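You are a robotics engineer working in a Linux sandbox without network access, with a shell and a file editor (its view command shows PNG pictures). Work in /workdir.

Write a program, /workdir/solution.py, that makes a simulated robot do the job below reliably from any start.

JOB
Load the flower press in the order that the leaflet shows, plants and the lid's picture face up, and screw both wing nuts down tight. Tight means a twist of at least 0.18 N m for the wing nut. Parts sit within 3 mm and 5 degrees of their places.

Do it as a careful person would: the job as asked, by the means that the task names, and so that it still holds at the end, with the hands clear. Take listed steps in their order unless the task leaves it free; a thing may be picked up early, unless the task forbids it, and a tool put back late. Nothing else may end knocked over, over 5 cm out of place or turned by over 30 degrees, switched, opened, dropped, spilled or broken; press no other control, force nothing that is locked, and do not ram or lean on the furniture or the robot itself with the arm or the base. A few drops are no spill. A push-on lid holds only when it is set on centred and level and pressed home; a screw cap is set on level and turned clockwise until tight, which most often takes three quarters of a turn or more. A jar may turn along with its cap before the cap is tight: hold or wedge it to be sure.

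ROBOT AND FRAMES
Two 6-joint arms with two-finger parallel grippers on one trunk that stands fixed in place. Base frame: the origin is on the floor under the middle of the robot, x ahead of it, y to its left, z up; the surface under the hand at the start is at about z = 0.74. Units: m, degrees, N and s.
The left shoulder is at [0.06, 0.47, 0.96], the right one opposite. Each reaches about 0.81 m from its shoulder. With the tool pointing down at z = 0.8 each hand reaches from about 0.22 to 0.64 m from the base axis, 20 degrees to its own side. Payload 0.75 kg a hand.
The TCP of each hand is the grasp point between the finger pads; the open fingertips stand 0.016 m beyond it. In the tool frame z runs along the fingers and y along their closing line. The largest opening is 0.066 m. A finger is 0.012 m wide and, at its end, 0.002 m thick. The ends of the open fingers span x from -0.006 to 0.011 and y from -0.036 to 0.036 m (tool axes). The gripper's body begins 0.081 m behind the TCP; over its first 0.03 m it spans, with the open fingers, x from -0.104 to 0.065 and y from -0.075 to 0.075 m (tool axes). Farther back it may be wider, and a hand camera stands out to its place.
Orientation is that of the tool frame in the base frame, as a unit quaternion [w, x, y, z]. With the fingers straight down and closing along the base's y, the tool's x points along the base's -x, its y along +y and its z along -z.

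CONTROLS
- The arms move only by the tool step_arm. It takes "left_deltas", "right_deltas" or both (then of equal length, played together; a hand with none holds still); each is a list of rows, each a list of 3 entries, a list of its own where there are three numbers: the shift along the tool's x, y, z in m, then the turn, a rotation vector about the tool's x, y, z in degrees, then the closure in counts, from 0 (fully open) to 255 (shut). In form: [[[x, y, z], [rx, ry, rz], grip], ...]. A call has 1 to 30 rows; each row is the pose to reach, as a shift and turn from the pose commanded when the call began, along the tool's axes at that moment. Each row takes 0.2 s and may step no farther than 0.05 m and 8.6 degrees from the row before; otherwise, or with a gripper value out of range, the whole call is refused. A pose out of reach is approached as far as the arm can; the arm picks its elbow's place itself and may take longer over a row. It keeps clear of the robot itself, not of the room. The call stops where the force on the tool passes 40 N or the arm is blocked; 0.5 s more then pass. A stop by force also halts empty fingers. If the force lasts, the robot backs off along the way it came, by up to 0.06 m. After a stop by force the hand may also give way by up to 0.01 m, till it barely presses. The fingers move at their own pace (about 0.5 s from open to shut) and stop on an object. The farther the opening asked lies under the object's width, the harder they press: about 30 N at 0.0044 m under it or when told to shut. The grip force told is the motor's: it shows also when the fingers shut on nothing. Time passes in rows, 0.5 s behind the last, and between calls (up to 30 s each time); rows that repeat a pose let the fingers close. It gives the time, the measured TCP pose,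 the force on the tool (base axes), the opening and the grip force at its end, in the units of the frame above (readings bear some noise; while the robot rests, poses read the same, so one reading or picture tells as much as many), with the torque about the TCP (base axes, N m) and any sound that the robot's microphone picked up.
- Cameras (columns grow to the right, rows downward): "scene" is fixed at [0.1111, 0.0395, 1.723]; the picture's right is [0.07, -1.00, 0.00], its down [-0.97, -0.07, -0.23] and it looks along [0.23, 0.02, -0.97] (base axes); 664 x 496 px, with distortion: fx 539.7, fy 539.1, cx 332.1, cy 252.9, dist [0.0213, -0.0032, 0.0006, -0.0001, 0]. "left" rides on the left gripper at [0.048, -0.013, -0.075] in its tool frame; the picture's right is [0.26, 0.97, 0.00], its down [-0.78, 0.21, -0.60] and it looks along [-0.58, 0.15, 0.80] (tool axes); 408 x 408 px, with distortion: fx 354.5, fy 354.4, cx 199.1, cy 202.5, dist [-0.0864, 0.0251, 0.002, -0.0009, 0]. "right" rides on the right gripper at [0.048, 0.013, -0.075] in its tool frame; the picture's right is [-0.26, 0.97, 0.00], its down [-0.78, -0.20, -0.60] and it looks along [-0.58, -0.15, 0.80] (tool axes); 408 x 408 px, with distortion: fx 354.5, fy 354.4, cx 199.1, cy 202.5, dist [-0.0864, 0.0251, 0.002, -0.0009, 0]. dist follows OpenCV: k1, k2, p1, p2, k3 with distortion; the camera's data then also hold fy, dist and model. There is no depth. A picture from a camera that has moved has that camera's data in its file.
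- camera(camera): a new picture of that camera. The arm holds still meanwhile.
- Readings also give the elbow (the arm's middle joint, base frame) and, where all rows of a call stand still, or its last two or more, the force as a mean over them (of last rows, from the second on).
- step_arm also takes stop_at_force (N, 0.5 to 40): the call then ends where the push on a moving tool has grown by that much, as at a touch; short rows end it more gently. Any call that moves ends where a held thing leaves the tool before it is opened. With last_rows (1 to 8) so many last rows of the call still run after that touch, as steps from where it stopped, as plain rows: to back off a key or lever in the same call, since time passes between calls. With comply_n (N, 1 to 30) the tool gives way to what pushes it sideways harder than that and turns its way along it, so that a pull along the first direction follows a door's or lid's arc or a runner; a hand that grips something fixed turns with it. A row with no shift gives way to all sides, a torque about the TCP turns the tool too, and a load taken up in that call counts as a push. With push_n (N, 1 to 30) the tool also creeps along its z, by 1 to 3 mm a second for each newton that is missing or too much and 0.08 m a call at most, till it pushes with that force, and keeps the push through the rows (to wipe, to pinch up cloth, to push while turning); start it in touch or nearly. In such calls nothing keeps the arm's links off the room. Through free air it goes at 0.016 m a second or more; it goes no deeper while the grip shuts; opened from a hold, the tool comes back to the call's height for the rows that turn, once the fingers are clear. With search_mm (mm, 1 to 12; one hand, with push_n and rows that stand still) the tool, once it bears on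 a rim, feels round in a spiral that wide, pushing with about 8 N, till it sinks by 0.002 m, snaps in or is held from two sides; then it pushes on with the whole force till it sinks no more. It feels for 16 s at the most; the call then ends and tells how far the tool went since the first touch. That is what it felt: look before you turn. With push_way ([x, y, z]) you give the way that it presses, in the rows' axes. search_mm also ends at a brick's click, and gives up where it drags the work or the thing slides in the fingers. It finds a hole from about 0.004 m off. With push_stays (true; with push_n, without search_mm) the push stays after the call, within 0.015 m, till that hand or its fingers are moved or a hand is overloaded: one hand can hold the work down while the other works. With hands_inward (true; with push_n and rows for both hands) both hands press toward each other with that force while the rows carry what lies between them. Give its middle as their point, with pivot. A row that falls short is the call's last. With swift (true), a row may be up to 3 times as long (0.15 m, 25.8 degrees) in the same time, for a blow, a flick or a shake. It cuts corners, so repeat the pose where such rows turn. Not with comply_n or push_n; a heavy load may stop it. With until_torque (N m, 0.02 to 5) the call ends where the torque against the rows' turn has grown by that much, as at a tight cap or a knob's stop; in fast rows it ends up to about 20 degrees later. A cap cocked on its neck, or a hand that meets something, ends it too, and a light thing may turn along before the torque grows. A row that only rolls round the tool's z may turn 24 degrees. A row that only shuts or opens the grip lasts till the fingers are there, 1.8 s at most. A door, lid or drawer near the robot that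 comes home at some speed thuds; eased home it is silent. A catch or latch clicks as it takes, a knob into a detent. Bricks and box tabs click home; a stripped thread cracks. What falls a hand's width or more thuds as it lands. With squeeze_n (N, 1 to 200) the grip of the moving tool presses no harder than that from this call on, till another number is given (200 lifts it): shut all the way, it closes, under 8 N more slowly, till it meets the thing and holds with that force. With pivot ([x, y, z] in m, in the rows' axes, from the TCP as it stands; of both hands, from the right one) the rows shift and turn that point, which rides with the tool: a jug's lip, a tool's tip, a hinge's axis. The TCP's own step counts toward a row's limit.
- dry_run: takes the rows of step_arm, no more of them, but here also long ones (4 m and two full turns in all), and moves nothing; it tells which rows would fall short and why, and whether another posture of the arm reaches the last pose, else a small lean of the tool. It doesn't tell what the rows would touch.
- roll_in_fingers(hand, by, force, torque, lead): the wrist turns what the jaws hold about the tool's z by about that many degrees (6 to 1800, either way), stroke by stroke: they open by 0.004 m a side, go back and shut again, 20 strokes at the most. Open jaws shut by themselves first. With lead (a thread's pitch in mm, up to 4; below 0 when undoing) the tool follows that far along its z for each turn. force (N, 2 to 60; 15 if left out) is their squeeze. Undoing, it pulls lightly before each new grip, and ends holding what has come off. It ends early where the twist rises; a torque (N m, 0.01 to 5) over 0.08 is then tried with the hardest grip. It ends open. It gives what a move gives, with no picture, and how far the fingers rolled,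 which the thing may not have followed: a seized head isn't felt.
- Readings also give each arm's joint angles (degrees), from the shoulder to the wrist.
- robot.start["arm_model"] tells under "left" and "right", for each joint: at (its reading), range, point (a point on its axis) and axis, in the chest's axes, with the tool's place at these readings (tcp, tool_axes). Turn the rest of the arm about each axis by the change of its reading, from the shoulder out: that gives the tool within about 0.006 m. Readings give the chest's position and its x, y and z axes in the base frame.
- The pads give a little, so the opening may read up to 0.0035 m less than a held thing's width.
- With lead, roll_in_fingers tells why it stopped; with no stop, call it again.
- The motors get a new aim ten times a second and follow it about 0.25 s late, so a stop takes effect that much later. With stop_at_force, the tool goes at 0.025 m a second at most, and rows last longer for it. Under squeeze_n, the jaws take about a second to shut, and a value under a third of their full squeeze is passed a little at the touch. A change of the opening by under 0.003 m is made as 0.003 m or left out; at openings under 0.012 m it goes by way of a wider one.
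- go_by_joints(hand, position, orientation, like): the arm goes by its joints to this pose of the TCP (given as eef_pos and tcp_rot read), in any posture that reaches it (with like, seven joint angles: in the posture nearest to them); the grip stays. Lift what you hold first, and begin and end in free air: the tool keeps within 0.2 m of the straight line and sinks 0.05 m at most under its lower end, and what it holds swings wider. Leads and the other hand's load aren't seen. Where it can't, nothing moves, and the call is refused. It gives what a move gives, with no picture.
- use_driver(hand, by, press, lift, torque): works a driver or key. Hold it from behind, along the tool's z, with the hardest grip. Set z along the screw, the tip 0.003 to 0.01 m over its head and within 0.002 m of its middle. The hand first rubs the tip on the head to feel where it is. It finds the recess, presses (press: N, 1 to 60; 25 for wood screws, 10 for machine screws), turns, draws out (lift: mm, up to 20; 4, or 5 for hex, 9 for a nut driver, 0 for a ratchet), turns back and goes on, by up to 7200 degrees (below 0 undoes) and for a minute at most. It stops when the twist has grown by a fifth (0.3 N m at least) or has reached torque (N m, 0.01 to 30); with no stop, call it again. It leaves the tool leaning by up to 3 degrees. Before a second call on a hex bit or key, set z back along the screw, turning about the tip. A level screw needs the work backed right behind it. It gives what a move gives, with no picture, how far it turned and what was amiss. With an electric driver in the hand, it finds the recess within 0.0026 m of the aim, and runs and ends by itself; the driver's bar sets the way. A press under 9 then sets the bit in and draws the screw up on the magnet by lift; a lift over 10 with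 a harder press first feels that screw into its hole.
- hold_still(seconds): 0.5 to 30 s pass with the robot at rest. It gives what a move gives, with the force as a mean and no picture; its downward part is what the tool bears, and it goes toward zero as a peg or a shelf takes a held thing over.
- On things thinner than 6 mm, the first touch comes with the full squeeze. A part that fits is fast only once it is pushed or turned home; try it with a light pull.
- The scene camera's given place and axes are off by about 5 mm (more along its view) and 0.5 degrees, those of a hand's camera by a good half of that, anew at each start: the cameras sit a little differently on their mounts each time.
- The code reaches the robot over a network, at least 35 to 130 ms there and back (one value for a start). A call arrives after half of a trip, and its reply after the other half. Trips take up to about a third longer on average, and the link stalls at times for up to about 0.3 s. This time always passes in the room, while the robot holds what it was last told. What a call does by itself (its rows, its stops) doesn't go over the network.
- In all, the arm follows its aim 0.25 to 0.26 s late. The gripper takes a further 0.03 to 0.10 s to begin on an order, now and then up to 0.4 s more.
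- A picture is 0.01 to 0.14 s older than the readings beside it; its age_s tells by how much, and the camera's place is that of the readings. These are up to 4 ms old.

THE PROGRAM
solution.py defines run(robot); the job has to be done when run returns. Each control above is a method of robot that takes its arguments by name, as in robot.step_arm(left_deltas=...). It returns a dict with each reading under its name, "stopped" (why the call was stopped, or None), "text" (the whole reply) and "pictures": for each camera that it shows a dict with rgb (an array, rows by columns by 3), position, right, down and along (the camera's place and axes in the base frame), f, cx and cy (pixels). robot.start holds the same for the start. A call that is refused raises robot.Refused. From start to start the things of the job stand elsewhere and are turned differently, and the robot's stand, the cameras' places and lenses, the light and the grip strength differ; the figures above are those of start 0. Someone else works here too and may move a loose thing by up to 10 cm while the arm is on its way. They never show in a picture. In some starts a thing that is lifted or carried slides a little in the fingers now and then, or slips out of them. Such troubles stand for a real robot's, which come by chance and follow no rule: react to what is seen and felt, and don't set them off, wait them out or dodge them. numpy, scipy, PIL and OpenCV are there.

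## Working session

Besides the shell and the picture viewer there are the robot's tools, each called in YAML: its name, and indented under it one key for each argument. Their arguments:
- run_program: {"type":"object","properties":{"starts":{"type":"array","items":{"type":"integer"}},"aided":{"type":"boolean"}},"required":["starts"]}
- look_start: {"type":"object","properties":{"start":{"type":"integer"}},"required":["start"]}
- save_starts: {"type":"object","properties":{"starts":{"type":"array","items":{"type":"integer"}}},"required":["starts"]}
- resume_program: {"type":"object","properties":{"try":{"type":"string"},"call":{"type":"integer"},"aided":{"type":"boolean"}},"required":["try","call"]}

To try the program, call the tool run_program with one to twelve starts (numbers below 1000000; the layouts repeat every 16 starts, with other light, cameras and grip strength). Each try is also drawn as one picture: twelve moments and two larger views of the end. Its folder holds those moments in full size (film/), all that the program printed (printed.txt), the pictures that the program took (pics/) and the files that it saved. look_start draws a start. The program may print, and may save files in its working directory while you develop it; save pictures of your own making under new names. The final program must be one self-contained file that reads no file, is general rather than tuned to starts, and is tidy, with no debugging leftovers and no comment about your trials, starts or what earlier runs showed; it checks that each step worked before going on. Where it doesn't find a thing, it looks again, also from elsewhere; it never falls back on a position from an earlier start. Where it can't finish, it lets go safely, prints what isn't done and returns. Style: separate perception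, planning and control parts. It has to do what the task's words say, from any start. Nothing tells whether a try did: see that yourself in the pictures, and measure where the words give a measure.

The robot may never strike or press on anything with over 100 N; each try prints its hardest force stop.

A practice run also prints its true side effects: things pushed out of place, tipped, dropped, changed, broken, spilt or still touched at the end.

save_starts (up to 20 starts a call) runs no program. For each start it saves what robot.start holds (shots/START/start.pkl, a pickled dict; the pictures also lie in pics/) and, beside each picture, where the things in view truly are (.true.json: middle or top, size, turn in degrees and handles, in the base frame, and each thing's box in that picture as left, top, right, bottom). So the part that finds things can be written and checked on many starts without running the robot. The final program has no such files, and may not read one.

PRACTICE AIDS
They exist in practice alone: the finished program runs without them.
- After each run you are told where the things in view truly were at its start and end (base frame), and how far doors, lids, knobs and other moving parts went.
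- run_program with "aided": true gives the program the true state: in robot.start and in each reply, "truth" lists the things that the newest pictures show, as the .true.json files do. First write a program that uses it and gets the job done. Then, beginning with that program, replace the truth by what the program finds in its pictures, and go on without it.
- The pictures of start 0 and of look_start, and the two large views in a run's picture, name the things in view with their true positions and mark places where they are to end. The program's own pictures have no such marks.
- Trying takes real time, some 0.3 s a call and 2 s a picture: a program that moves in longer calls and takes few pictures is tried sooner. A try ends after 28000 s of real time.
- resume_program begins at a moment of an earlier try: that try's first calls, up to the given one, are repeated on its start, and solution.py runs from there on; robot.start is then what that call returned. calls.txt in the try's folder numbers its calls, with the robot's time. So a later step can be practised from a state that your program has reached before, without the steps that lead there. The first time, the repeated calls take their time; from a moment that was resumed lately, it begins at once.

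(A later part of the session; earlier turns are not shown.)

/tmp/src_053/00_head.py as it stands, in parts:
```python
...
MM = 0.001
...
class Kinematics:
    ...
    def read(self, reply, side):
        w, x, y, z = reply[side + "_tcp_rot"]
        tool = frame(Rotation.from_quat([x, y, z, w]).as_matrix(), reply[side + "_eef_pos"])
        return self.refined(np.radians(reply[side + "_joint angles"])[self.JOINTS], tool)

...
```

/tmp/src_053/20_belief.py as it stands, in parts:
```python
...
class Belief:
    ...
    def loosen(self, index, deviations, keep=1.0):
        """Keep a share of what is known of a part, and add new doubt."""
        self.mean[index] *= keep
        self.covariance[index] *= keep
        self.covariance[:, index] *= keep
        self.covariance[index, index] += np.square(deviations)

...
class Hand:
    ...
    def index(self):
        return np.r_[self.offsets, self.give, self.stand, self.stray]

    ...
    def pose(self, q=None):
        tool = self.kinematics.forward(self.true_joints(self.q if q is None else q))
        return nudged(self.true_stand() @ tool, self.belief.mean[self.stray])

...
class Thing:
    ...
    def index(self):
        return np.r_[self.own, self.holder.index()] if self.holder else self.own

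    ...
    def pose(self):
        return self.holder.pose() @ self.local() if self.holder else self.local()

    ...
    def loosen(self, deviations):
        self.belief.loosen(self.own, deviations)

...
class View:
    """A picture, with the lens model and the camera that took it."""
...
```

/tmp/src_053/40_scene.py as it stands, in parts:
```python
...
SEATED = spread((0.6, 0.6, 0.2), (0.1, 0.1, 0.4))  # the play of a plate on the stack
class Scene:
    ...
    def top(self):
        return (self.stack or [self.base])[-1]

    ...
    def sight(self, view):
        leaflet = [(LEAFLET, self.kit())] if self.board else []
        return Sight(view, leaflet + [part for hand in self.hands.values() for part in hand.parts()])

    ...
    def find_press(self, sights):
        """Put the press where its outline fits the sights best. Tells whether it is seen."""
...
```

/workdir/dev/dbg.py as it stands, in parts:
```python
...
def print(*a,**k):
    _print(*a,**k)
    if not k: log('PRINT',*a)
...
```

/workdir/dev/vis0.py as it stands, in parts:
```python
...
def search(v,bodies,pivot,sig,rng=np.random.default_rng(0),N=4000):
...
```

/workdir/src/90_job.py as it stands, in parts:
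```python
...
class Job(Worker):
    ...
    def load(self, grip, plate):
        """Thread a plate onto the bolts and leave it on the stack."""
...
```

run_program:
  starts: [160,161,162,163,164,165,166,167,168,169,170,171]

```text
start 160: the program ran to its end; ended at 2289 s after 1103 calls; force stops 0; side effects: none; picture: runs/053_start160/film.png
truly, at the start (base frame, m): flower press base middle [0.455, 0.105, 0.769], turned -90.0 degrees; corrugated card middle [0.28, 0.22, 0.757], turned -89.0 degrees; pansy blotter middle [0.28, -0.01, 0.756], turned -91.0 degrees; corrugated card middle [0.368, 0.22, 0.757], turned -91.0 degrees; fern blotter middle [0.368, -0.01, 0.756], turned -89.0 degrees; corrugated card middle [0.54, 0.22, 0.757], turned -88.0 degrees; flower press lid middle [0.332, 0.013, 0.763], turned 58.0 degrees; wing nut middle [0.458, 0.309, 0.753], turned -91.0 degrees; wing nut middle [0.544, -0.11, 0.753], turned 91.0 degrees; flower press board middle [0.405, 0.105, 0.747], turned -90.0 degrees; flower press leaflet middle [0.69, 0.105, 0.873], turned -90.0 degrees
truly, at the end (base frame, m): flower press base middle [0.457, 0.104, 0.769], turned -90.0 degrees; corrugated card middle [0.457, 0.104, 0.772], turned -91.0 degrees; pansy blotter middle [0.457, 0.104, 0.763], turned -91.0 degrees; corrugated card middle [0.456, 0.105, 0.76], turned -90.0 degrees; fern blotter middle [0.457, 0.105, 0.769], turned -91.0 degrees; corrugated card middle [0.457, 0.104, 0.766], turned -91.0 degrees; flower press lid middle [0.456, 0.103, 0.78], turned 90.0 degrees; wing nut middle [0.457, 0.18, 0.796], turned 167.0 degrees; wing nut middle [0.457, 0.028, 0.796], turned 155.0 degrees
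Trying again, as the left arm was stopped in row 16 (left hand): the held thing left the tool; the commanded pose is now the measured one
The press is loaded and both wing nuts are tight.

start 161: the program ran to its end; ended at 1968 s after 955 calls; force stops 0; side effects: none; picture: runs/053_start161/film.png
truly, at the start (base frame, m): flower press base middle [0.505, 0.155, 0.769], turned -90.0 degrees; corrugated card middle [0.33, 0.27, 0.757], turned -89.0 degrees; pansy blotter middle [0.33, 0.04, 0.756], turned -91.0 degrees; corrugated card middle [0.418, 0.27, 0.757], turned -91.0 degrees; fern blotter middle [0.418, 0.04, 0.756], turned -89.0 degrees; corrugated card middle [0.59, 0.27, 0.757], turned -89.0 degrees; flower press lid middle [0.59, 0.04, 0.761], turned -91.0 degrees; wing nut middle [0.429, 0.397, 0.747], turned -40.0 degrees; wing nut middle [0.495, 0.001, 0.753], turned -77.0 degrees; flower press board middle [0.455, 0.155, 0.747], turned -90.0 degrees
truly, at the end (base frame, m): flower press base middle [0.506, 0.153, 0.769], turned -90.0 degrees; corrugated card middle [0.505, 0.153, 0.766], turned -90.0 degrees; pansy blotter middle [0.505, 0.154, 0.763], turned -90.0 degrees; corrugated card middle [0.505, 0.154, 0.76], turned -90.0 degrees; fern blotter middle [0.505, 0.152, 0.769], turned -90.0 degrees; corrugated card middle [0.506, 0.153, 0.772], turned -91.0 degrees; flower press lid middle [0.505, 0.154, 0.78], turned -90.0 degrees; wing nut middle [0.506, 0.229, 0.796], turned 169.0 degrees; wing nut middle [0.505, 0.077, 0.796], turned 176.0 degrees
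The press is loaded and both wing nuts are tight.

start 162: the program ran to its end; ended at 2482 s after 1171 calls; force stops 0; side effects: none; picture: runs/053_start162/film.png
truly, at the start (base frame, m): flower press base middle [0.505, 0.055, 0.769], turned -90.0 degrees; corrugated card middle [0.33, 0.17, 0.757], turned -89.0 degrees; pansy blotter middle [0.33, -0.06, 0.756], turned -91.0 degrees; corrugated card middle [0.418, 0.17, 0.757], turned -91.0 degrees; fern blotter middle [0.418, -0.06, 0.756], turned -89.0 degrees; corrugated card middle [0.59, 0.17, 0.757], turned -89.0 degrees; flower press lid middle [0.59, -0.06, 0.761], turned -91.0 degrees; wing nut middle [0.421, 0.308, 0.747], turned 55.0 degrees; wing nut middle [0.478, -0.185, 0.747], turned -142.0 degrees; flower press board middle [0.455, 0.055, 0.747], turned -90.0 degrees
truly, at the end (base frame, m): flower press base middle [0.507, 0.054, 0.769], turned -90.0 degrees; corrugated card middle [0.507, 0.054, 0.766], turned -90.0 degrees; pansy blotter middle [0.507, 0.055, 0.763], turned -90.0 degrees; corrugated card middle [0.507, 0.055, 0.76], turned -90.0 degrees; fern blotter middle [0.508, 0.054, 0.769], turned -90.0 degrees; corrugated card middle [0.508, 0.053, 0.772], turned -90.0 degrees; flower press lid middle [0.506, 0.053, 0.78], turned -90.0 degrees; wing nut middle [0.507, 0.13, 0.796], turned 175.0 degrees; wing nut middle [0.508, -0.022, 0.796], turned 174.0 degrees
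Trying again, as the left arm was stopped in row 7 (left hand): the held thing left the tool; the commanded pose is now the measured one
Trying again, as the nut is not where it was
The press is loaded and both wing nuts are tight.

start 163: the program ran to its end; ended at 2209 s after 1086 calls; force stops 0; side effects: none; picture: runs/053_start163/film.png
truly, at the start (base frame, m): flower press base middle [0.455, 0.105, 0.769], turned -90.0 degrees; corrugated card middle [0.28, 0.22, 0.757], turned -89.0 degrees; pansy blotter middle [0.28, -0.01, 0.756], turned -91.0 degrees; corrugated card middle [0.368, 0.22, 0.757], turned -91.0 degrees; fern blotter middle [0.368, -0.01, 0.756], turned -89.0 degrees; corrugated card middle [0.54, 0.22, 0.757], turned -89.0 degrees; flower press lid middle [0.54, -0.01, 0.761], turned -91.0 degrees; wing nut middle [0.36, 0.347, 0.747], turned 72.0 degrees; wing nut middle [0.452, -0.123, 0.753], turned 6.0 degrees; flower press board middle [0.405, 0.105, 0.747], turned -90.0 degrees; flower press leaflet middle [0.69, 0.105, 0.873], turned -90.0 degrees
truly, at the end (base frame, m): flower press base middle [0.454, 0.103, 0.769], turned -90.0 degrees; corrugated card middle [0.454, 0.103, 0.772], turned -90.0 degrees; pansy blotter middle [0.454, 0.102, 0.763], turned -90.0 degrees; corrugated card middle [0.454, 0.101, 0.76], turned -90.0 degrees; fern blotter middle [0.454, 0.103, 0.769], turned -90.0 degrees; corrugated card middle [0.454, 0.102, 0.766], turned -90.0 degrees; flower press lid middle [0.453, 0.104, 0.78], turned -90.0 degrees; wing nut middle [0.454, 0.179, 0.796], turned 166.0 degrees; wing nut middle [0.455, 0.027, 0.796], turned 155.0 degrees
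The press is loaded and both wing nuts are tight.

start 164: the program ran to its end; ended at 3327 s after 1517 calls; force stops 0; side effects: none; picture: runs/053_start164/film.png
truly, at the start (base frame, m): flower press base middle [0.555, 0.055, 0.769], turned -90.0 degrees; corrugated card middle [0.38, 0.17, 0.757], turned -89.0 degrees; pansy blotter middle [0.38, -0.06, 0.756], turned -91.0 degrees; corrugated card middle [0.468, 0.17, 0.757], turned -91.0 degrees; fern blotter middle [0.468, -0.06, 0.756], turned -89.0 degrees; corrugated card middle [0.64, 0.17, 0.757], turned -88.0 degrees; flower press lid middle [0.429, -0.068, 0.763], turned 93.0 degrees; wing nut middle [0.563, 0.256, 0.753], turned 86.0 degrees; wing nut middle [0.537, -0.142, 0.753], turned 125.0 degrees; flower press board middle [0.505, 0.055, 0.747], turned -90.0 degrees
truly, at the end (base frame, m): flower press base middle [0.553, 0.055, 0.769], turned -90.0 degrees; corrugated card middle [0.554, 0.056, 0.76], turned 90.0 degrees; pansy blotter middle [0.554, 0.056, 0.763], turned -90.0 degrees; corrugated card middle [0.554, 0.056, 0.772], turned -90.0 degrees; fern blotter middle [0.554, 0.056, 0.769], turned -90.0 degrees; corrugated card middle [0.554, 0.056, 0.766], turned -90.0 degrees; flower press lid middle [0.554, 0.056, 0.78], turned 90.0 degrees; wing nut middle [0.554, 0.131, 0.796], turned -10.0 degrees; wing nut middle [0.553, -0.021, 0.796], turned 170.0 degrees
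Trying again, as the pansy is not where it was
While clearing the hands: the left arm fell short of a pose
While clearing the hands: the left arm fell short of a pose
Trying again, as the left arm was stopped in row 14 (left hand): the held thing left the tool; the commanded pose is now the measured one
Trying again, as the left arm was stopped in row 22 (left hand): the held thing left the tool; the commanded pose is now the measured one
The press is loaded and both wing nuts are tight.

start 165: the program ran to its end; ended at 2462 s after 1133 calls; force stops 0; side effects: none; picture: runs/053_start165/film.png
truly, at the start (base frame, m): flower press base middle [0.455, 0.155, 0.769], turned -90.0 degrees; corrugated card middle [0.28, 0.27, 0.757], turned -89.0 degrees; pansy blotter middle [0.28, 0.04, 0.756], turned -91.0 degrees; corrugated card middle [0.368, 0.27, 0.757], turned -92.0 degrees; fern blotter middle [0.368, 0.039, 0.766], turned -89.0 degrees; corrugated card middle [0.54, 0.27, 0.757], turned -89.0 degrees; flower press lid middle [0.369, -0.03, 0.761], turned 93.0 degrees; wing nut middle [0.457, 0.373, 0.753], turned 48.0 degrees; wing nut middle [0.459, -0.091, 0.747], turned 128.0 degrees; flower press board middle [0.405, 0.155, 0.747], turned -90.0 degrees; flower press leaflet middle [0.69, 0.155, 0.873], turned -90.0 degrees
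truly, at the end (base frame, m): flower press base middle [0.459, 0.154, 0.769], turned -90.0 degrees; corrugated card middle [0.458, 0.154, 0.772], turned -90.0 degrees; pansy blotter middle [0.457, 0.153, 0.763], turned -90.0 degrees; corrugated card middle [0.457, 0.153, 0.76], turned -90.0 degrees; fern blotter middle [0.458, 0.154, 0.769], turned -90.0 degrees; corrugated card middle [0.457, 0.153, 0.766], turned -90.0 degrees; flower press lid middle [0.457, 0.153, 0.78], turned 90.0 degrees; wing nut middle [0.458, 0.23, 0.796], turned 163.0 degrees; wing nut middle [0.459, 0.078, 0.796], turned 156.0 degrees; flower press board middle [0.406, 0.154, 0.747], turned -90.0 degrees
Trying again, as the left arm was stopped in row 5 (left hand): the held thing left the tool; the commanded pose is now the measured one
The press is loaded and both wing nuts are tight.

start 166: the program ran to its end; ended at 2081 s after 1010 calls; force stops 0; side effects: none; picture: runs/053_start166/film.png
truly, at the start (base frame, m): flower press base middle [0.505, 0.205, 0.769], turned -90.0 degrees; corrugated card middle [0.33, 0.32, 0.757], turned -89.0 degrees; pansy blotter middle [0.33, 0.09, 0.756], turned -91.0 degrees; corrugated card middle [0.418, 0.32, 0.757], turned -91.0 degrees; fern blotter middle [0.418, 0.09, 0.756], turned -89.0 degrees; corrugated card middle [0.59, 0.32, 0.757], turned -89.0 degrees; flower press lid middle [0.59, 0.09, 0.761], turned -91.0 degrees; wing nut middle [0.514, 0.338, 0.753], turned -130.0 degrees; wing nut middle [0.446, -0.043, 0.747], turned 105.0 degrees; flower press board middle [0.455, 0.205, 0.747], turned -90.0 degrees; flower press leaflet middle [0.74, 0.205, 0.873], turned -90.0 degrees
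truly, at the end (base frame, m): flower press base middle [0.507, 0.204, 0.769], turned -90.0 degrees; corrugated card middle [0.506, 0.203, 0.766], turned -90.0 degrees; pansy blotter middle [0.506, 0.203, 0.763], turned -90.0 degrees; corrugated card middle [0.506, 0.203, 0.76], turned -90.0 degrees; fern blotter middle [0.506, 0.205, 0.769], turned -90.0 degrees; corrugated card middle [0.506, 0.205, 0.772], turned -90.0 degrees; flower press lid middle [0.506, 0.205, 0.78], turned -90.0 degrees; wing nut middle [0.508, 0.28, 0.796], turned -174.0 degrees; wing nut middle [0.507, 0.128, 0.796], turned 178.0 degrees; flower press board middle [0.456, 0.205, 0.747], turned -90.0 degrees
The press is loaded and both wing nuts are tight.

start 167: the program ran to its end; ended at 2134 s after 1043 calls; force stops 0; side effects: none; picture: runs/053_start167/film.png
truly, at the start (base frame, m): flower press base middle [0.505, 0.105, 0.769], turned -90.0 degrees; corrugated card middle [0.33, 0.22, 0.757], turned -89.0 degrees; pansy blotter middle [0.33, -0.01, 0.756], turned -91.0 degrees; corrugated card middle [0.418, 0.22, 0.757], turned -91.0 degrees; fern blotter middle [0.418, -0.01, 0.756], turned -89.0 degrees; corrugated card middle [0.59, 0.22, 0.757], turned -88.0 degrees; flower press lid middle [0.368, -0.004, 0.763], turned 123.0 degrees; wing nut middle [0.5, 0.261, 0.753], turned 49.0 degrees; wing nut middle [0.512, -0.145, 0.747], turned -98.0 degrees; flower press board middle [0.455, 0.105, 0.747], turned -90.0 degrees
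truly, at the end (base frame, m): flower press base middle [0.506, 0.106, 0.769], turned -90.0 degrees; corrugated card middle [0.505, 0.106, 0.766], turned -90.0 degrees; pansy blotter middle [0.505, 0.105, 0.763], turned -90.0 degrees; corrugated card middle [0.505, 0.105, 0.76], turned -90.0 degrees; fern blotter middle [0.505, 0.105, 0.769], turned -90.0 degrees; corrugated card middle [0.505, 0.105, 0.772], turned -90.0 degrees; flower press lid middle [0.505, 0.105, 0.78], turned 90.0 degrees; wing nut middle [0.506, 0.182, 0.796], turned 174.0 degrees; wing nut middle [0.506, 0.03, 0.796], turned 162.0 degrees
The press is loaded and both wing nuts are tight.

start 168: the program ran to its end; ended at 3956 s after 1714 calls; force stops 0; side effects: none; picture: runs/053_start168/film.png
truly, at the start (base frame, m): flower press base middle [0.501, 0.112, 0.769], turned -90.0 degrees; corrugated card middle [0.327, 0.229, 0.757], turned -89.0 degrees; pansy blotter middle [0.325, -0.002, 0.765], turned -91.0 degrees; corrugated card middle [0.415, 0.228, 0.757], turned -92.0 degrees; fern blotter middle [0.414, -0.003, 0.765], turned -89.0 degrees; corrugated card middle [0.587, 0.227, 0.757], turned -89.0 degrees; flower press lid middle [0.372, -0.108, 0.756], turned 29.0 degrees; wing nut middle [0.473, 0.252, 0.753], turned 78.0 degrees; wing nut middle [0.509, -0.127, 0.747], turned -146.0 degrees; flower press board middle [0.451, 0.113, 0.747], turned -90.0 degrees
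truly, at the end (base frame, m): flower press base middle [0.503, 0.112, 0.769], turned -90.0 degrees; corrugated card middle [0.502, 0.113, 0.772], turned 90.0 degrees; pansy blotter middle [0.502, 0.112, 0.763], turned -90.0 degrees; corrugated card middle [0.502, 0.113, 0.766], turned 90.0 degrees; fern blotter middle [0.502, 0.113, 0.769], turned -90.0 degrees; corrugated card middle [0.502, 0.112, 0.76], turned -90.0 degrees; flower press lid middle [0.502, 0.113, 0.78], turned 90.0 degrees; wing nut middle [0.503, 0.188, 0.796], turned 174.0 degrees; wing nut middle [0.503, 0.036, 0.796], turned 166.0 degrees
Trying again, as the card is not where it was
While clearing the hands: the left arm was stopped in row 7 (left hand): the held thing left the tool; the commanded pose is now the measured one
Trying again, as the left arm was stopped in row 7 (left hand): the held thing left the tool; the commanded pose is now the measured one
Trying again, as the left arm was stopped in row 9 (left hand): the held thing left the tool; the commanded pose is now the measured one
Trying again, as the card is not where it was
Trying again, as the card is not where it was
Trying again, as the left arm was stopped in row 24 (left hand): the held thing left the tool; the commanded pose is now the measured one
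Trying again, as the left arm was stopped in row 7 (left hand): the held thing left the tool; the commanded pose is now the measured one
Trying again, as the left arm was stopped in row 21 (left hand): the held thing left the tool; the commanded pose is now the measured one
Trying again, as the left arm was stopped in row 18 (left hand): the held thing left the tool; the commanded pose is now the measured one
The press is loaded and both wing nuts are tight.

start 169: the program ran to its end; ended at 2404 s after 1155 calls; force stops 0; side effects: none; picture: runs/053_start169/film.png
truly, at the start (base frame, m): flower press base middle [0.505, 0.055, 0.769], turned -90.0 degrees; corrugated card middle [0.33, 0.17, 0.757], turned -89.0 degrees; pansy blotter middle [0.33, -0.06, 0.756], turned -91.0 degrees; corrugated card middle [0.418, 0.17, 0.757], turned -91.0 degrees; fern blotter middle [0.418, -0.06, 0.756], turned -89.0 degrees; corrugated card middle [0.59, 0.17, 0.757], turned -89.0 degrees; flower press lid middle [0.59, -0.06, 0.761], turned -91.0 degrees; wing nut middle [0.506, 0.301, 0.748], turned -156.0 degrees; wing nut middle [0.477, -0.198, 0.747], turned -70.0 degrees; flower press board middle [0.455, 0.055, 0.747], turned -90.0 degrees
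truly, at the end (base frame, m): flower press base middle [0.508, 0.055, 0.769], turned -91.0 degrees; corrugated card middle [0.507, 0.054, 0.766], turned -91.0 degrees; pansy blotter middle [0.507, 0.054, 0.763], turned -91.0 degrees; corrugated card middle [0.507, 0.054, 0.76], turned -91.0 degrees; fern blotter middle [0.507, 0.055, 0.769], turned -91.0 degrees; corrugated card middle [0.507, 0.055, 0.772], turned -91.0 degrees; flower press lid middle [0.507, 0.055, 0.78], turned -91.0 degrees; wing nut middle [0.509, 0.131, 0.796], turned 170.0 degrees; wing nut middle [0.507, -0.021, 0.796], turned 159.0 degrees
Trying again, as the left hand does not hold what it should
The press is loaded and both wing nuts are tight.

start 170: the program ran to its end; ended at 1999 s after 1011 calls; force stops 0; side effects: none; picture: runs/053_start170/film.png
truly, at the start (base frame, m): flower press base middle [0.455, 0.105, 0.769], turned -90.0 degrees; corrugated card middle [0.28, 0.22, 0.757], turned -89.0 degrees; pansy blotter middle [0.28, -0.01, 0.756], turned -91.0 degrees; corrugated card middle [0.368, 0.22, 0.757], turned -91.0 degrees; fern blotter middle [0.368, -0.01, 0.756], turned -89.0 degrees; corrugated card middle [0.54, 0.22, 0.757], turned -89.0 degrees; flower press lid middle [0.54, -0.01, 0.761], turned -91.0 degrees; wing nut middle [0.468, 0.3, 0.753], turned -134.0 degrees; wing nut middle [0.369, -0.138, 0.747], turned 134.0 degrees; flower press board middle [0.405, 0.105, 0.747], turned -90.0 degrees; flower press leaflet middle [0.69, 0.105, 0.873], turned -90.0 degrees
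truly, at the end (base frame, m): flower press base middle [0.455, 0.106, 0.769], turned -90.0 degrees; corrugated card middle [0.454, 0.106, 0.766], turned -91.0 degrees; pansy blotter middle [0.454, 0.105, 0.763], turned -91.0 degrees; corrugated card middle [0.454, 0.105, 0.76], turned -91.0 degrees; fern blotter middle [0.454, 0.107, 0.769], turned -91.0 degrees; corrugated card middle [0.454, 0.107, 0.772], turned -91.0 degrees; flower press lid middle [0.454, 0.105, 0.78], turned -90.0 degrees; wing nut middle [0.455, 0.182, 0.796], turned 166.0 degrees; wing nut middle [0.455, 0.03, 0.796], turned 161.0 degrees
The press is loaded and both wing nuts are tight.

start 171: the program ran to its end; ended at 2523 s after 1167 calls; force stops 0; side effects: none; picture: runs/053_start171/film.png
truly, at the start (base frame, m): flower press base middle [0.505, 0.055, 0.769], turned -90.0 degrees; corrugated card middle [0.33, 0.17, 0.757], turned -89.0 degrees; pansy blotter middle [0.33, -0.06, 0.756], turned -91.0 degrees; corrugated card middle [0.418, 0.17, 0.757], turned -91.0 degrees; fern blotter middle [0.418, -0.06, 0.756], turned -89.0 degrees; corrugated card middle [0.59, 0.17, 0.757], turned -89.0 degrees; flower press lid middle [0.59, -0.06, 0.761], turned -91.0 degrees; wing nut middle [0.482, 0.272, 0.753], turned -45.0 degrees; wing nut middle [0.526, -0.159, 0.753], turned 53.0 degrees; flower press board middle [0.455, 0.055, 0.747], turned -90.0 degrees
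truly, at the end (base frame, m): flower press base middle [0.505, 0.056, 0.769], turned -91.0 degrees; corrugated card middle [0.504, 0.056, 0.766], turned -91.0 degrees; pansy blotter middle [0.504, 0.056, 0.763], turned -91.0 degrees; corrugated card middle [0.504, 0.057, 0.76], turned -91.0 degrees; fern blotter middle [0.504, 0.057, 0.769], turned -91.0 degrees; corrugated card middle [0.504, 0.057, 0.772], turned -91.0 degrees; flower press lid middle [0.504, 0.056, 0.78], turned -91.0 degrees; wing nut middle [0.504, -0.02, 0.796], turned 166.0 degrees; wing nut middle [0.506, 0.132, 0.796], turned 179.0 degrees
Trying again, as the left arm was stopped in row 8 (left hand): the held thing left the tool; the commanded pose is now the measured one
Trying again, as the left arm was stopped in row 6 (left hand): the held thing left the tool; the commanded pose is now the measured one
The press is loaded and both wing nuts are tight.
```

```bash
cd /workdir; md5sum solution.py; python3 -c "
from PIL import Image
im=Image.open('runs/051_start134/film.png');print(im.size)
im=Image.open('runs/053_start165/film.png');print(im.size)"; ls runs/053_start165 runs/053_start165/film
```

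```text
62ab39ce5b8cc3268bb98849756d2ac2  solution.py
(1280, 1000)
(1280, 1000)
runs/053_start165:
calls.txt
film
film.png
pics
printed.txt
solution.py

runs/053_start165/film:
00_0s.png
01_131s.png
02_252s.png
03_547s.png
04_843s.png
05_1086s.png
06_1505s.png
07_1830s.png
08_1975s.png
09_2282s.png
10_2353s.png
11_2462s.png
```

View /workdir/runs/053_start165/film.png

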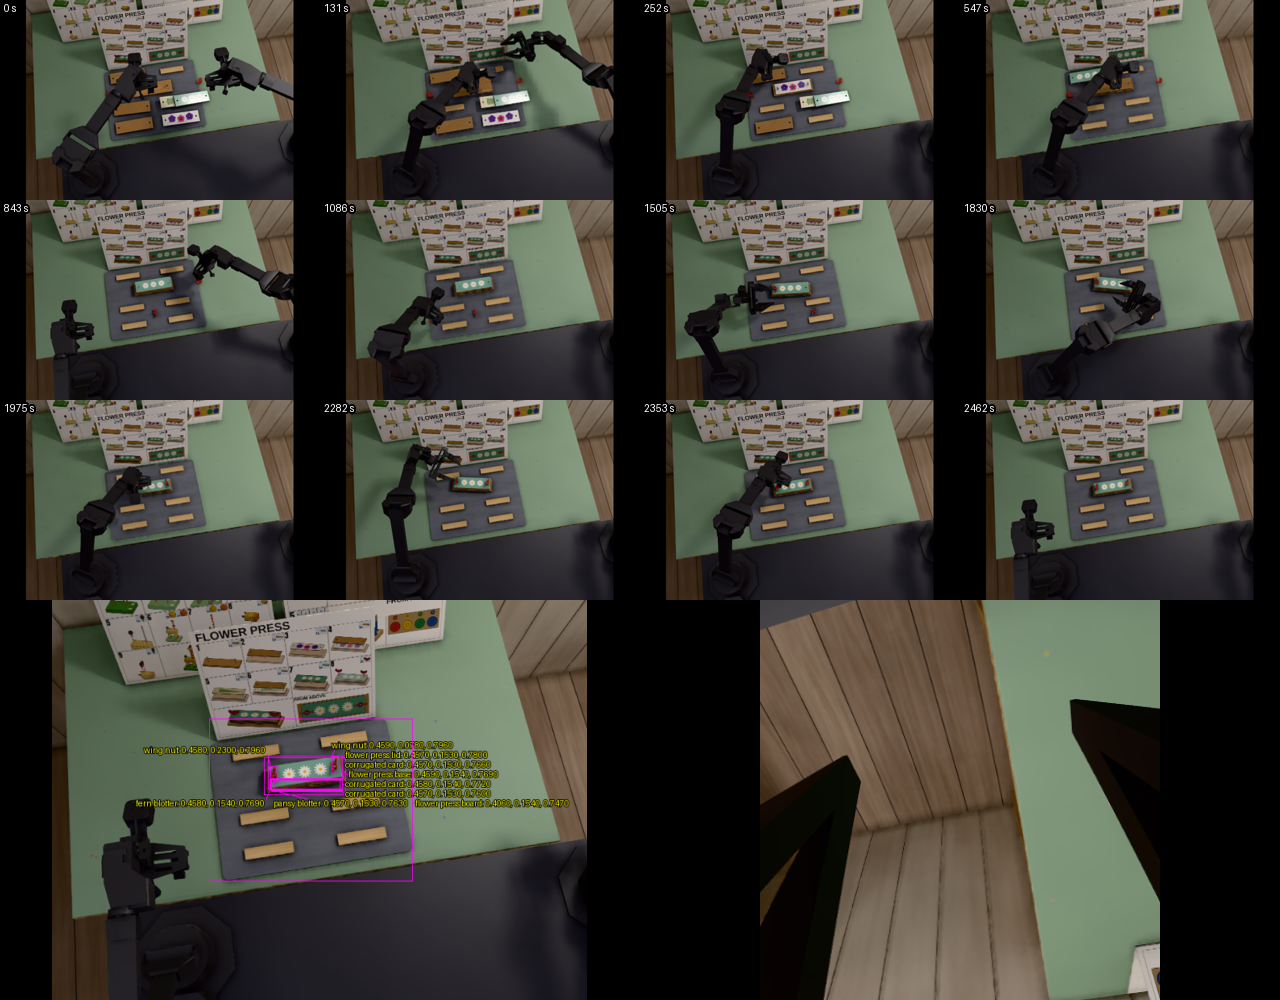

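```bash
cd /workdir; export OMP_NUM_THREADS=1; cat > /tmp/b.py <<'E'
import re,glob,numpy as np
A={k:[] for k in('early','late')}
for d in sorted(glob.glob('/workdir/runs/050_start*')+glob.glob('/workdir/runs/048_start*')):
    v=[tuple(map(int,m.groups())) for m in re.finditer(r'vs base\[\s*(-?\d+)\s+(-?\d+)\s+(-?\d+)\]',open(d+'/log.txt').read())]
    if not v: continue
    e,l=np.mean(v[:3],0),np.mean(v[-4:],0);A['early'].append(e);A['late'].append(l);print(d[-12:],e.round(1),l.round(1))
for k in A: print(k,np.mean(A[k],0).round(2),np.std(A[k],0).round(2))
E
python3 /tmp/b.py; grep -n "BOARD_PLACE\|^BOARD\|^BASE\|^REST\|^HOLES" src/10_shapes.py; python3 - <<'E'
import glob,json
f=sorted(glob.glob('/workdir/shots/*/pics/*scene*.true.json'))[0]
t=json.load(open(f));t=t['things'] if isinstance(t,dict) else t
for x in t:
    if x['name'] in('flower press board','flower press base','flower press lid'): print(x)
E
```

```text
048_start112 [0.  0.3 0. ] [-1.  0.  0.]
048_start114 [0. 0. 0.] [-0.5  0.   0. ]
048_start115 [0. 0. 0.] [-0.8  0.5  0. ]
048_start116 [0.3 0.  0. ] [0. 1. 0.]
048_start118 [0.  0.3 0. ] [-1.5  0.   0. ]
048_start120 [0.  0.7 0. ] [0.2 0.8 0. ]
048_start121 [0.3 0.  0. ] [-3.2  1.   0. ]
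048_start122 [0. 0. 0.] [0. 0. 0.]
048_start123 [0.  0.3 0. ] [-1.   1.2  0. ]
048_start124 [-0.3  0.   0. ] [-1.  1.  0.]
048_start125 [0. 0. 0.] [-0.5  0.   0. ]
048_start127 [ 0.3 -1.   0. ] [-1.  -0.8  0. ]
050_start128 [0.3 0.  0. ] [-1.   0.5  0. ]
050_start129 [0. 0. 0.] [0. 0. 0.]
050_start132 [ 0.  -0.3  0. ] [-0.5  1.   0. ]
050_start133 [0. 0. 0.] [-1.   1.2  0. ]
050_start134 [0.  0.3 0. ] [0.5 1.  0. ]
050_start135 [0.7 0.3 0. ] [-1.5  0.5  0. ]
050_start136 [0. 1. 0.] [-2.   1.5  0. ]
050_start140 [0.  0.3 0. ] [-1.2  0.5  0. ]
050_start141 [0.  0.3 0. ] [-1.5  2.2  0. ]
050_start142 [0.  0.7 0. ] [-0.5  0.   0. ]
050_start143 [0. 0. 0.] [-0.5  0.   0. ]
050_start152 [0.  0.7 0. ] [-1.2  2.5  0. ]
early [0.07 0.17 0.  ] [0.19 0.38 0.  ]
late [-0.86  0.66  0.  ] [0.78 0.75 0.  ]
9:BOARD_Z = 0.746
10:REST_Z = 0.755
11:BASE_Z = 0.758
13:HOLES = np.array([[-0.076, 0, 0], [0.076, 0, 0]])
218:BOARD = Slab(0.4692, 0.3594, BOARD_Z - TABLE_Z, corner=0.02, side_share=None)
219:BASE = Block(0.200, 0.064, BASE_Z - BOARD_Z)
220:REST = Slab(0.120, 0.028, REST_Z - BOARD_Z)
228:BOARD_PLACE = shift(0, -0.050, BOARD_Z - BASE_Z)
229:REST_PLACES = [shift(x, y, REST_Z - BASE_Z) for x in (-0.115, 0.115) for y in (-0.175, -0.087, 0.085)]
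{'name': 'flower press base', 'centre': [0.455, 0.105, 0.769], 'size': [0.2, 0.064, 0.046], 'yaw': -90.0, 'tilt': 0, 'foot_top_z': [0.746, 0.792], 'box': [259, 174, 367, 212]}
{'name': 'flower press lid', 'centre': [0.332, 0.013, 0.763], 'size': [0.18, 0.056, 0.012], 'yaw': 58.0, 'tilt': 0, 'foot_top_z': [0.757, 0.769], 'box': [309, 217, 407, 297]}
{'name': 'flower press board', 'centre': [0.405, 0.105, 0.747], 'size': [0.47, 0.36, 0.015], 'yaw': -90.0, 'tilt': 0, 'foot_top_z': [0.74, 0.755], 'box': [177, 126, 438, 321]}
```

```bash
cd /workdir; export OMP_NUM_THREADS=1; grep -n "def loosen" -A8 src/20_belief.py; grep -n "^class View" -A22 src/20_belief.py; ls runs/050_start135/pics | wc -l; ls runs/050_start135/pics | awk -F_ '{print $1}' | sort -n | uniq | tr '\n' ' ' | cut -c1-600; echo; grep -n -B4 -A12 "SCREW_DOWN 1 left -inf" runs/050_start135/log.txt | cut -c1-170
```

```text
21:    def loosen(self, index, deviations, keep=1.0):
22-        """Keep a share of what is known of a part, and add new doubt."""
23-        self.mean[index] *= keep
24-        self.covariance[index] *= keep
25-        self.covariance[:, index] *= keep
26-        self.covariance[index, index] += np.square(deviations)
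27-
28-    def sensitivity(self, items):
29-        """How the poses of the items move with the state: six rows for each."""
--
124:    def loosen(self, deviations):
125-        self.belief.loosen(self.own, deviations)
126-
127-    def parts(self):
128-        pose = self.pose()
129-        return [(solid, pose) for solid in self.shape.solids]
130-
131-
132-class View:
132:class View:
133-    """A picture, with the lens model and the camera that took it."""
134-
135-    def __init__(self, picture, camera):
136-        self.camera = camera
137-        self.image = np.asarray(picture["rgb"], np.float32)
138-        self.focal = np.array([picture["f"], picture.get("fy", picture["f"])])
139-        self.centre = np.array([picture["cx"], picture["cy"]])
140-        self.distortion = np.array(picture.get("dist", np.zeros(5)), float)
141-        self.size = np.array(self.image.shape[1::-1])
142-
143-    def pixels(self, points):
144-        """Where points in the camera's own frame are seen."""
145-        depth = np.maximum(points[..., 2], 1e-3)
146-        x, y = np.clip(points[..., 0] / depth, -1.2, 1.2), np.clip(points[..., 1] / depth, -1.2, 1.2)
147-        k1, k2, p1, p2, k3 = self.distortion.tolist()
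148-        r2 = x * x + y * y
149-        gain = 1 + r2 * (k1 + r2 * (k2 + r2 * k3))
150-        return np.stack([x * gain + 2 * p1 * x * y + p2 * (r2 + 2 * x * x),
151-                         y * gain + 2 * p2 * x * y + p1 * (r2 + 2 * y * y)], -1) * self.focal + self.centre
152-
153-    def project(self, points):
154-        return self.pixels(apply(inverse(self.camera.pose()), points))
446
000 005 006 010 013 015 022 025 029 037 038 040 045 047 050 055 056 062 063 068 069 072 073 077 078 084 085 087 091 093 096 098 106 109 112 114 120 123 126 134 135 137 140 142 144 150 151 157 158 160 161 165 166 173 174 176 182 184 186 191 192 195 196 198 199 203 204 210 211 213 216 218 220 225 226 231 232 234 235 239 240 247 248 250 256 258 260 265 266 275 276 283 284 286 287 291 292 298 299 301 305 307 309 313 314 321 322 328 329 331 332 336 337 343 345 346 352 354 355 361 362 364 370 372 374 378 387 389 390 396 397 399 402 404 406 409 421 424 425 429 430 432 435 437 439 444 445 453 454 457 

671- 855 1817    pic scene 0.98 509 | 
672- 855 1817    pic left 0.99 322 | 
673- 855 1817    FIND_PRESS 
674- 855 1817    -> True
675: 855 1817  SCREW_DOWN 1 left -inf
676- 860 1830    pic left 0.86 205 | lid 85/85 nut 78/101
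677- 860 1830    pic scene 0.99 437 | base 50/50 lid 23/24
678- 860 1830      vs base[-2  1  0] y0 t0/0
679- 862 1832    pic left 0.87 175 | lid 65/73 nut 83/100
680- 862 1832      vs base[-2  1  0] y0 t0/0
681- 866 1836    pic left 0.80 150 | lid 53/63 nut 73/97
682- 868 1839      bear 12 z786.8 [-3.3, 2.9, 3.2] base [475 175 769] y-90 | nut0 z796 rel 328 | nut1 z796 rel 168 | board [454 106] y-90
683- 869 1840      bear 12 z786.4 [-1.1, 0.6, 8.1] base [475 175 769] y-90 | nut0 z796 rel 328 | nut1 z796 rel 168 | board [455 106] y-90
684- 870 1842    STROKE 
685- 870 1842      twist 0.01 wind 97 gap 13.9 z786.4 [-1.1, 0.4, 9.5] base [474 175 769] y-90 | nut0 z796 rel 328 | nut1 z796 rel 168 | board [455 106] y-90
686- 871 1848      twist 0.11 wind 34 gap 13.9 z785.9 [-1.9, 1.6, 8.5] base [474 176 769] y-90 | nut0 z796 rel 328 | nut1 z796 rel 104 | board [454 106] y-90
687- 872 1852      twist 0.11 wind -31 gap 13.9 z785.6 [1.0, -2.0, 13.3] base [474 176 769] y-90 | nut0 z796 rel 328 | nut1 z796 rel 39 | board [455 106] y-90
```

```bash
cd /workdir; export OMP_NUM_THREADS=1; cat > dev/lid.py <<'E'
exec(open('/workdir/dev/env.py').read())
import re,json
from PIL import Image
def view(sc,f):
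    j=json.load(open(f[:-4]+'.json'));j['rgb']=np.array(Image.open(f).convert('RGB'));return View(j,sc.cameras[f[:-4].split('_')[-1]])
rows=[]
for d in sorted(glob.glob('/workdir/runs/050_start*')+glob.glob('/workdir/runs/048_start*')):
    L=open(d+'/log.txt').read().split('\n');P=sorted(glob.glob(d+'/pics/*.png'),key=lambda f:int(os.path.basename(f).split('_')[0]))
    for i,l in enumerate(L):
        if 'SCREW_DOWN' in l and 'FIND_PRESS' in L[i-2] and 'pic' in L[i-3] and 'pic scene' in L[i-4]:
            c=int(l.split()[0]);t=next((x for x in L[i:i+14] if 'bear ' in x and 'board' in x),None)
            if not t or not os.path.exists(d+'/s%04d.pkl'%c): continue
            m=re.search(r'base \[\s*(-?\d+)\s+(-?\d+).*board \[\s*(-?\d+)\s+(-?\d+)',t);b=np.array(list(map(int,m.groups())));true=b[:2]-b[2:]
            fs=[f for f in P if int(os.path.basename(f).split('_')[0])<=c][-2:]
            out=[]
            for k in (None,0,1,2):
                sc=load(d+'/s%04d.pkl'%c)[0];vs=[view(sc,f) for f in fs]
                if k is not None:
                    sc.top().loosen(k*SEATED);sc.find_press([sc.sight(v) for v in vs])
                out.append((sc.base.pose()-sc.board.pose())[:2,3]/MM-true)
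            rows.append(out);print(d[-12:],c,[os.path.basename(f) for f in fs],*[o.round(1) for o in out],flush=True)
r=np.array(rows);print(r.mean(0),r.std(0))
E
timeout 550 python3 dev/lid.py
```

```text
048_start112 785 ['766_left.png', '785_left.png'] [ 0.2 -0.5] [ 0.2 -0.5] [ 0.2 -0.5] [ 0.2 -0.5]
048_start112 913 ['882_left.png', '900_left.png'] [-1.1 -0.2] [-1.1 -0.2] [-1.1 -0.2] [-1.1 -0.2]
048_start114 913 ['891_left.png', '906_left.png'] [-0.6  0.2] [-0.6  0.2] [-0.6  0.2] [-0.6  0.2]
048_start114 1015 ['998_left.png', '1014_left.png'] [-0.3  0.4] [-0.3  0.4] [-0.3  0.4] [-0.3  0.4]
048_start115 751 ['731_left.png', '747_left.png'] [-0.8  1.3] [-0.8  1.3] [-0.8  1.3] [-0.8  1.3]
048_start115 842 ['826_left.png', '841_left.png'] [-0.9  1.8] [-0.9  1.8] [-0.9  1.8] [-0.9  1.8]
048_start116 906 ['877_left.png', '894_left.png'] [-1.1  2.2] [-1.1  2.2] [-1.1  2.2] [-1.1  2.2]
048_start116 999 ['984_left.png', '998_left.png'] [-0.7  1.6] [-0.7  1.6] [-0.7  1.6] [-0.7  1.6]
048_start118 779 ['751_left.png', '766_left.png'] [-0.6  2.4] [-0.6  2.4] [-0.6  2.4] [-0.6  2.4]
048_start118 875 ['855_left.png', '869_left.png'] [-2.1  0.5] [-2.1  0.5] [-2.1  0.5] [-2.1  0.5]
048_start121 843 ['824_left.png', '840_left.png'] [-1.1  0. ] [-1.1  0. ] [-1.1  0. ] [-1.1  0. ]
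048_start121 959 ['935_left.png', '951_left.png'] [-3.3  0.7] [-3.3  0.7] [-3.3  0.7] [-3.3  0.7]
048_start122 707 ['685_left.png', '704_left.png'] [-0.1 -0.6] [-0.1 -0.6] [-0.1 -0.6] [-0.1 -0.6]
048_start122 823 ['801_left.png', '816_left.png'] [-0.3 -0.4] [-0.3 -0.4] [-0.3 -0.4] [-0.3 -0.4]
048_start123 797 ['779_left.png', '796_left.png'] [-0.6  1.9] [-0.6  1.9] [-0.6  1.9] [-0.6  1.9]
048_start123 916 ['887_left.png', '904_left.png'] [-1.9  0.8] [-1.9  0.8] [-1.9  0.8] [-1.9  0.8]
048_start124 754 ['733_left.png', '748_left.png'] [-0.8  1.8] [-0.8  1.8] [-0.8  1.8] [-0.8  1.8]
048_start124 867 ['843_left.png', '859_left.png'] [-2.3  0.8] [-2.3  0.8] [-2.3  0.8] [-2.3  0.8]
048_start124 1040 ['993_left.png', '1012_left.png'] [-2.   1.7] [-2.   1.7] [-2.   1.7] [-2.   1.7]
048_start125 725 ['696_left.png', '716_left.png'] [1.3 1.9] [1.3 1.9] [1.3 1.9] [1.3 1.9]
048_start125 850 ['820_left.png', '837_left.png'] [-0.3  1.3] [-0.3  1.3] [-0.3  1.3] [-0.3  1.3]
048_start127 743 ['721_left.png', '739_left.png'] [-0.3  1.2] [-0.3  1.2] [-0.3  1.2] [-0.3  1.2]
048_start127 864 ['834_left.png', '852_left.png'] [-1.8  0.5] [-1.8  0.5] [-1.8  0.5] [-1.8  0.5]
050_start128 715 ['694_left.png', '708_left.png'] [-0.1  1.7] [-0.1  1.7] [-0.1  1.7] [-0.1  1.7]
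050_start128 939 ['909_left.png', '929_left.png'] [-1.7  1.5] [-1.7  1.5] [-1.7  1.5] [-1.7  1.5]
050_start129 693 ['672_left.png', '690_left.png'] [-0.1  2.4] [-0.1  2.4] [-0.1  2.4] [-0.1  2.4]
050_start129 772 ['754_left.png', '768_left.png'] [ 0.6 -0.1] [ 0.6 -0.1] [ 0.6 -0.1] [ 0.6 -0.1]
050_start132 814 ['792_left.png', '812_left.png'] [-0.6  1.9] [-0.6  1.9] [-0.6  1.9] [-0.6  1.9]
050_start132 979 ['946_left.png', '963_left.png'] [-0.5  1.3] [-0.5  1.3] [-0.5  1.3] [-0.5  1.3]
050_start133 721 ['699_left.png', '717_left.png'] [ 0.4 -0.2] [ 0.4 -0.2] [ 0.4 -0.2] [ 0.4 -0.2]
050_start133 801 ['783_left.png', '797_left.png'] [-1.1  0.9] [-1.1  0.9] [-1.1  0.9] [-1.1  0.9]
050_start134 732 ['704_left.png', '720_left.png'] [-0.6  0.9] [-0.6  0.9] [-0.6  0.9] [-0.6  0.9]
050_start134 938 ['920_left.png', '932_left.png'] [-2.9  0.4] [-2.9  0.4] [-2.9  0.4] [-2.9  0.4]
050_start134 1023 ['1003_left.png', '1015_left.png'] [-3.3  2. ] [-3.3  2. ] [-3.3  2. ] [-3.3  2. ]
050_start135 748 ['728_left.png', '742_left.png'] [0.3 1.6] [0.3 1.6] [0.3 1.6] [0.3 1.6]
050_start135 855 ['838_left.png', '855_left.png'] [-1.8  0.6] [-1.8  0.6] [-1.8  0.6] [-1.8  0.6]
050_start136 854 ['826_left.png', '845_left.png'] [-2.9 -0.4] [-2.9 -0.4] [-2.9 -0.4] [-2.9 -0.4]
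050_start136 943 ['915_left.png', '929_left.png'] [-1.9  0.2] [-1.9  0.2] [-1.9  0.2] [-1.9  0.2]
050_start140 845 ['814_left.png', '831_left.png'] [-1.2  0.5] [-1.2  0.5] [-1.2  0.5] [-1.2  0.5]
050_start140 968 ['940_left.png', '956_left.png'] [-2.5 -0.1] [-2.5 -0.1] [-2.5 -0.1] [-2.5 -0.1]
050_start141 729 ['703_left.png', '721_left.png'] [-1.2  1.4] [-1.2  1.4] [-1.2  1.4] [-1.2  1.4]
050_start141 870 ['840_left.png', '857_left.png'] [-2.3  1.1] [-2.3  1.1] [-2.3  1.1] [-2.3  1.1]
050_start142 686 ['663_left.png', '679_left.png'] [0.6 2.2] [0.6 2.2] [0.6 2.2] [0.6 2.2]
050_start142 765 ['746_left.png', '760_left.png'] [-1.1  1.1] [-1.1  1.1] [-1.1  1.1] [-1.1  1.1]
050_start143 889 ['861_left.png', '880_left.png'] [-0.2 -0.2] [-0.2 -0.2] [-0.2 -0.2] [-0.2 -0.2]
050_start143 964 ['946_left.png', '952_left.png'] [-0.7 -0.3] [-0.7 -0.3] [-0.7 -0.3] [-0.7 -0.3]
050_start152 1010 ['994_left.png', '997_left.png'] [-1.5  2.2] [-1.5  2.2] [-1.5  2.2] [-1.5  2.2]
[[-1.02  0.94]
 [-1.02  0.94]
 [-1.02  0.94]
 [-1.02  0.94]] [[1.04 0.88]
 [1.04 0.88]
 [1.04 0.88]
 [1.04 0.88]]
```

```bash
cd /workdir; export OMP_NUM_THREADS=1; grep -c camera runs/050_start135/calls.txt; ls runs/050_start135/pics/*.png | wc -l; ls runs/050_start135/pics/*.png | sed 's/.*\///' | sort -n | tail -25 | tr '\n' ' '; echo; grep camera runs/050_start135/calls.txt | tail -25 | awk '{print $1}' | tr '\n' ' '; ls runs/050_start135/v*.jpg | tail -22 | sed 's/.*\///' | tr '\n' ' '
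```

```text
220
223
884_left.png 885_scene.png 887_left.png 893_left.png 905_scene.png 906_left.png 910_left.png 911_scene.png 913_left.png 917_left.png 930_left.png 956_scene.png 957_left.png 962_left.png 963_scene.png 965_left.png 971_left.png 981_scene.png 982_left.png 984_left.png 986_left.png 987_left.png 989_left.png 991_left.png 992_left.png 
833 834 836 842 854 855 859 860 862 866 879 905 906 911 912 914 920 930 931 933 935 936 938 940 941 v0842_left.jpg v0854_scene.jpg v0855_left.jpg v0859_left.jpg v0860_scene.jpg v0862_left.jpg v0866_left.jpg v0879_left.jpg v0905_scene.jpg v0906_left.jpg v0911_left.jpg v0912_scene.jpg v0914_left.jpg v0920_left.jpg v0930_scene.jpg v0931_left.jpg v0933_left.jpg v0935_left.jpg v0936_left.jpg v0938_left.jpg v0940_left.jpg v0941_left.jpg 
```

```bash
cd /workdir; export OMP_NUM_THREADS=1; python3 - <<'E'
s=open('dev/lid.py').read()
s=s.replace("fs=[f for f in P if int(os.path.basename(f).split('_')[0])<=c][-2:]","C=[int(x.split()[0]) for x in open(d+'/calls.txt') if 'camera' in x];n=C.index(c);fs=P[3:][n-1:n+1]")
s=s.replace("[os.path.basename(f) for f in fs],","").replace("(None,0,1,2)","(None,1,2)")
open('dev/lid.py','w').write(s)
E
timeout 570 python3 dev/lid.py
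```

```text
048_start112 785 [ 0.2 -0.5] [ 0.1 -0.4] [ 0.1 -0.4]
048_start112 913 [-1.1 -0.2] [-0.1  0.3] [0.  0.5]
048_start114 913 [-0.6  0.2] [-0.4 -0.2] [-0.4 -0.3]
048_start114 1015 [-0.3  0.4] [0.4 0.2] [0.5 0.2]
048_start115 751 [-0.8  1.3] [-0.4  0.9] [-0.4 -0.3]
048_start115 842 [-0.9  1.8] [0.1 1. ] [0.1 1. ]
048_start116 906 [-1.1  2.2] [-1.   2.1] [-1.1 -0.2]
048_start116 999 [-0.7  1.6] [-0.7  0. ] [-0.6 -0.1]
048_start118 779 [-0.6  2.4] [-0.1  2.3] [-0.2  0.9]
048_start118 875 [-2.1  0.5] [-0.6  0.3] [-0.5  0.3]
048_start121 843 [-1.1  0. ] [-0.4  0. ] [-0.3  0.1]
048_start121 959 [-3.3  0.7] [-1.7 -0.2] [-1.5 -0.2]
048_start122 707 [-0.1 -0.6] [ 0.4 -0.8] [ 0.5 -0.7]
048_start122 823 [-0.3 -0.4] [ 0.1 -0.5] [ 0.2 -0.4]
048_start123 797 [-0.6  1.9] [-0.8  2.1] [-0.8  2.1]
048_start123 916 [-1.9  0.8] [-0.7  0.1] [-0.6  0. ]
048_start124 754 [-0.8  1.8] [-0.7  1. ] [-0.5 -0.2]
048_start124 867 [-2.3  0.8] [-1.2 -0. ] [-1.1 -0.1]
048_start124 1040 [-2.   1.7] [-0.9  0.7] [-0.8  0.6]
048_start125 725 [1.3 1.9] [1.  1.7] [ 1.  -0.2]
048_start125 850 [-0.3  1.3] [0.6 1.2] [ 0.9 -0. ]
048_start127 743 [-0.3  1.2] [0.2 0.4] [ 0.3 -0.3]
048_start127 864 [-1.8  0.5] [-0.1 -0.4] [ 0.  -0.4]
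050_start128 715 [-0.1  1.7] [0.6 1.1] [0.7 1.1]
050_start128 939 [-1.7  1.5] [0.  0.3] [0.2 0.2]
050_start129 693 [-0.1  2.4] [0.2 2.1] [0.2 1.9]
050_start129 772 [ 0.6 -0.1] [0.8 0.2] [0.8 0.3]
050_start132 814 [-0.6  1.9] [-0.3  0.4] [-0.3  0.3]
050_start132 979 [-0.5  1.3] [-0.3  0.6] [-0.3  0.5]
050_start133 721 [ 0.4 -0.2] [ 0.5 -0.1] [0.4 0.2]
050_start133 801 [-1.1  0.9] [0.5 0.5] [0.6 0.6]
050_start134 732 [-0.6  0.9] [0.3 0.1] [0.4 0.1]
050_start134 938 [-2.9  0.4] [-2.2 -0.3] [-2.2 -0.3]
050_start134 1023 [-3.3  2. ] [-2.9  1.2] [-2.8  1.1]
050_start135 748 [0.3 1.6] [0.5 1.4] [ 0.5 -0.7]
050_start135 855 [-1.8  0.6] [-1.2  0. ] [-1.1 -0. ]
050_start136 854 [-2.9 -0.4] [-1.1 -0.4] [-0.8 -0.2]
050_start136 943 [-1.9  0.2] [ 0.  -0.2] [ 0.2 -0.3]
050_start140 845 [-1.2  0.5] [-0.9  0.2] [-0.9  0.2]
050_start140 968 [-2.5 -0.1] [-1.4 -0.3] [-1.3 -0.2]
050_start141 729 [-1.2  1.4] [-0.1  0.5] [-0.   0.5]
050_start141 870 [-2.3  1.1] [-0.5 -0.4] [-0.4 -0.5]
050_start142 686 [0.6 2.2] [0.6 1.7] [0.7 1.3]
050_start142 765 [-1.1  1.1] [0.  0.6] [0.1 0.6]
050_start143 889 [-0.2 -0.2] [ 0.4 -0.4] [ 0.4 -0.4]
050_start143 964 [-0.7 -0.3] [-0.1 -0.3] [ 0.  -0.2]
050_start152 1010 [-1.5  2.2] [-0.4  0.8] [-0.3  0.7]
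[[-1.02  0.94]
 [-0.29  0.45]
 [-0.22  0.18]] [[1.04 0.88]
 [0.77 0.79]
 [0.78 0.62]]
```

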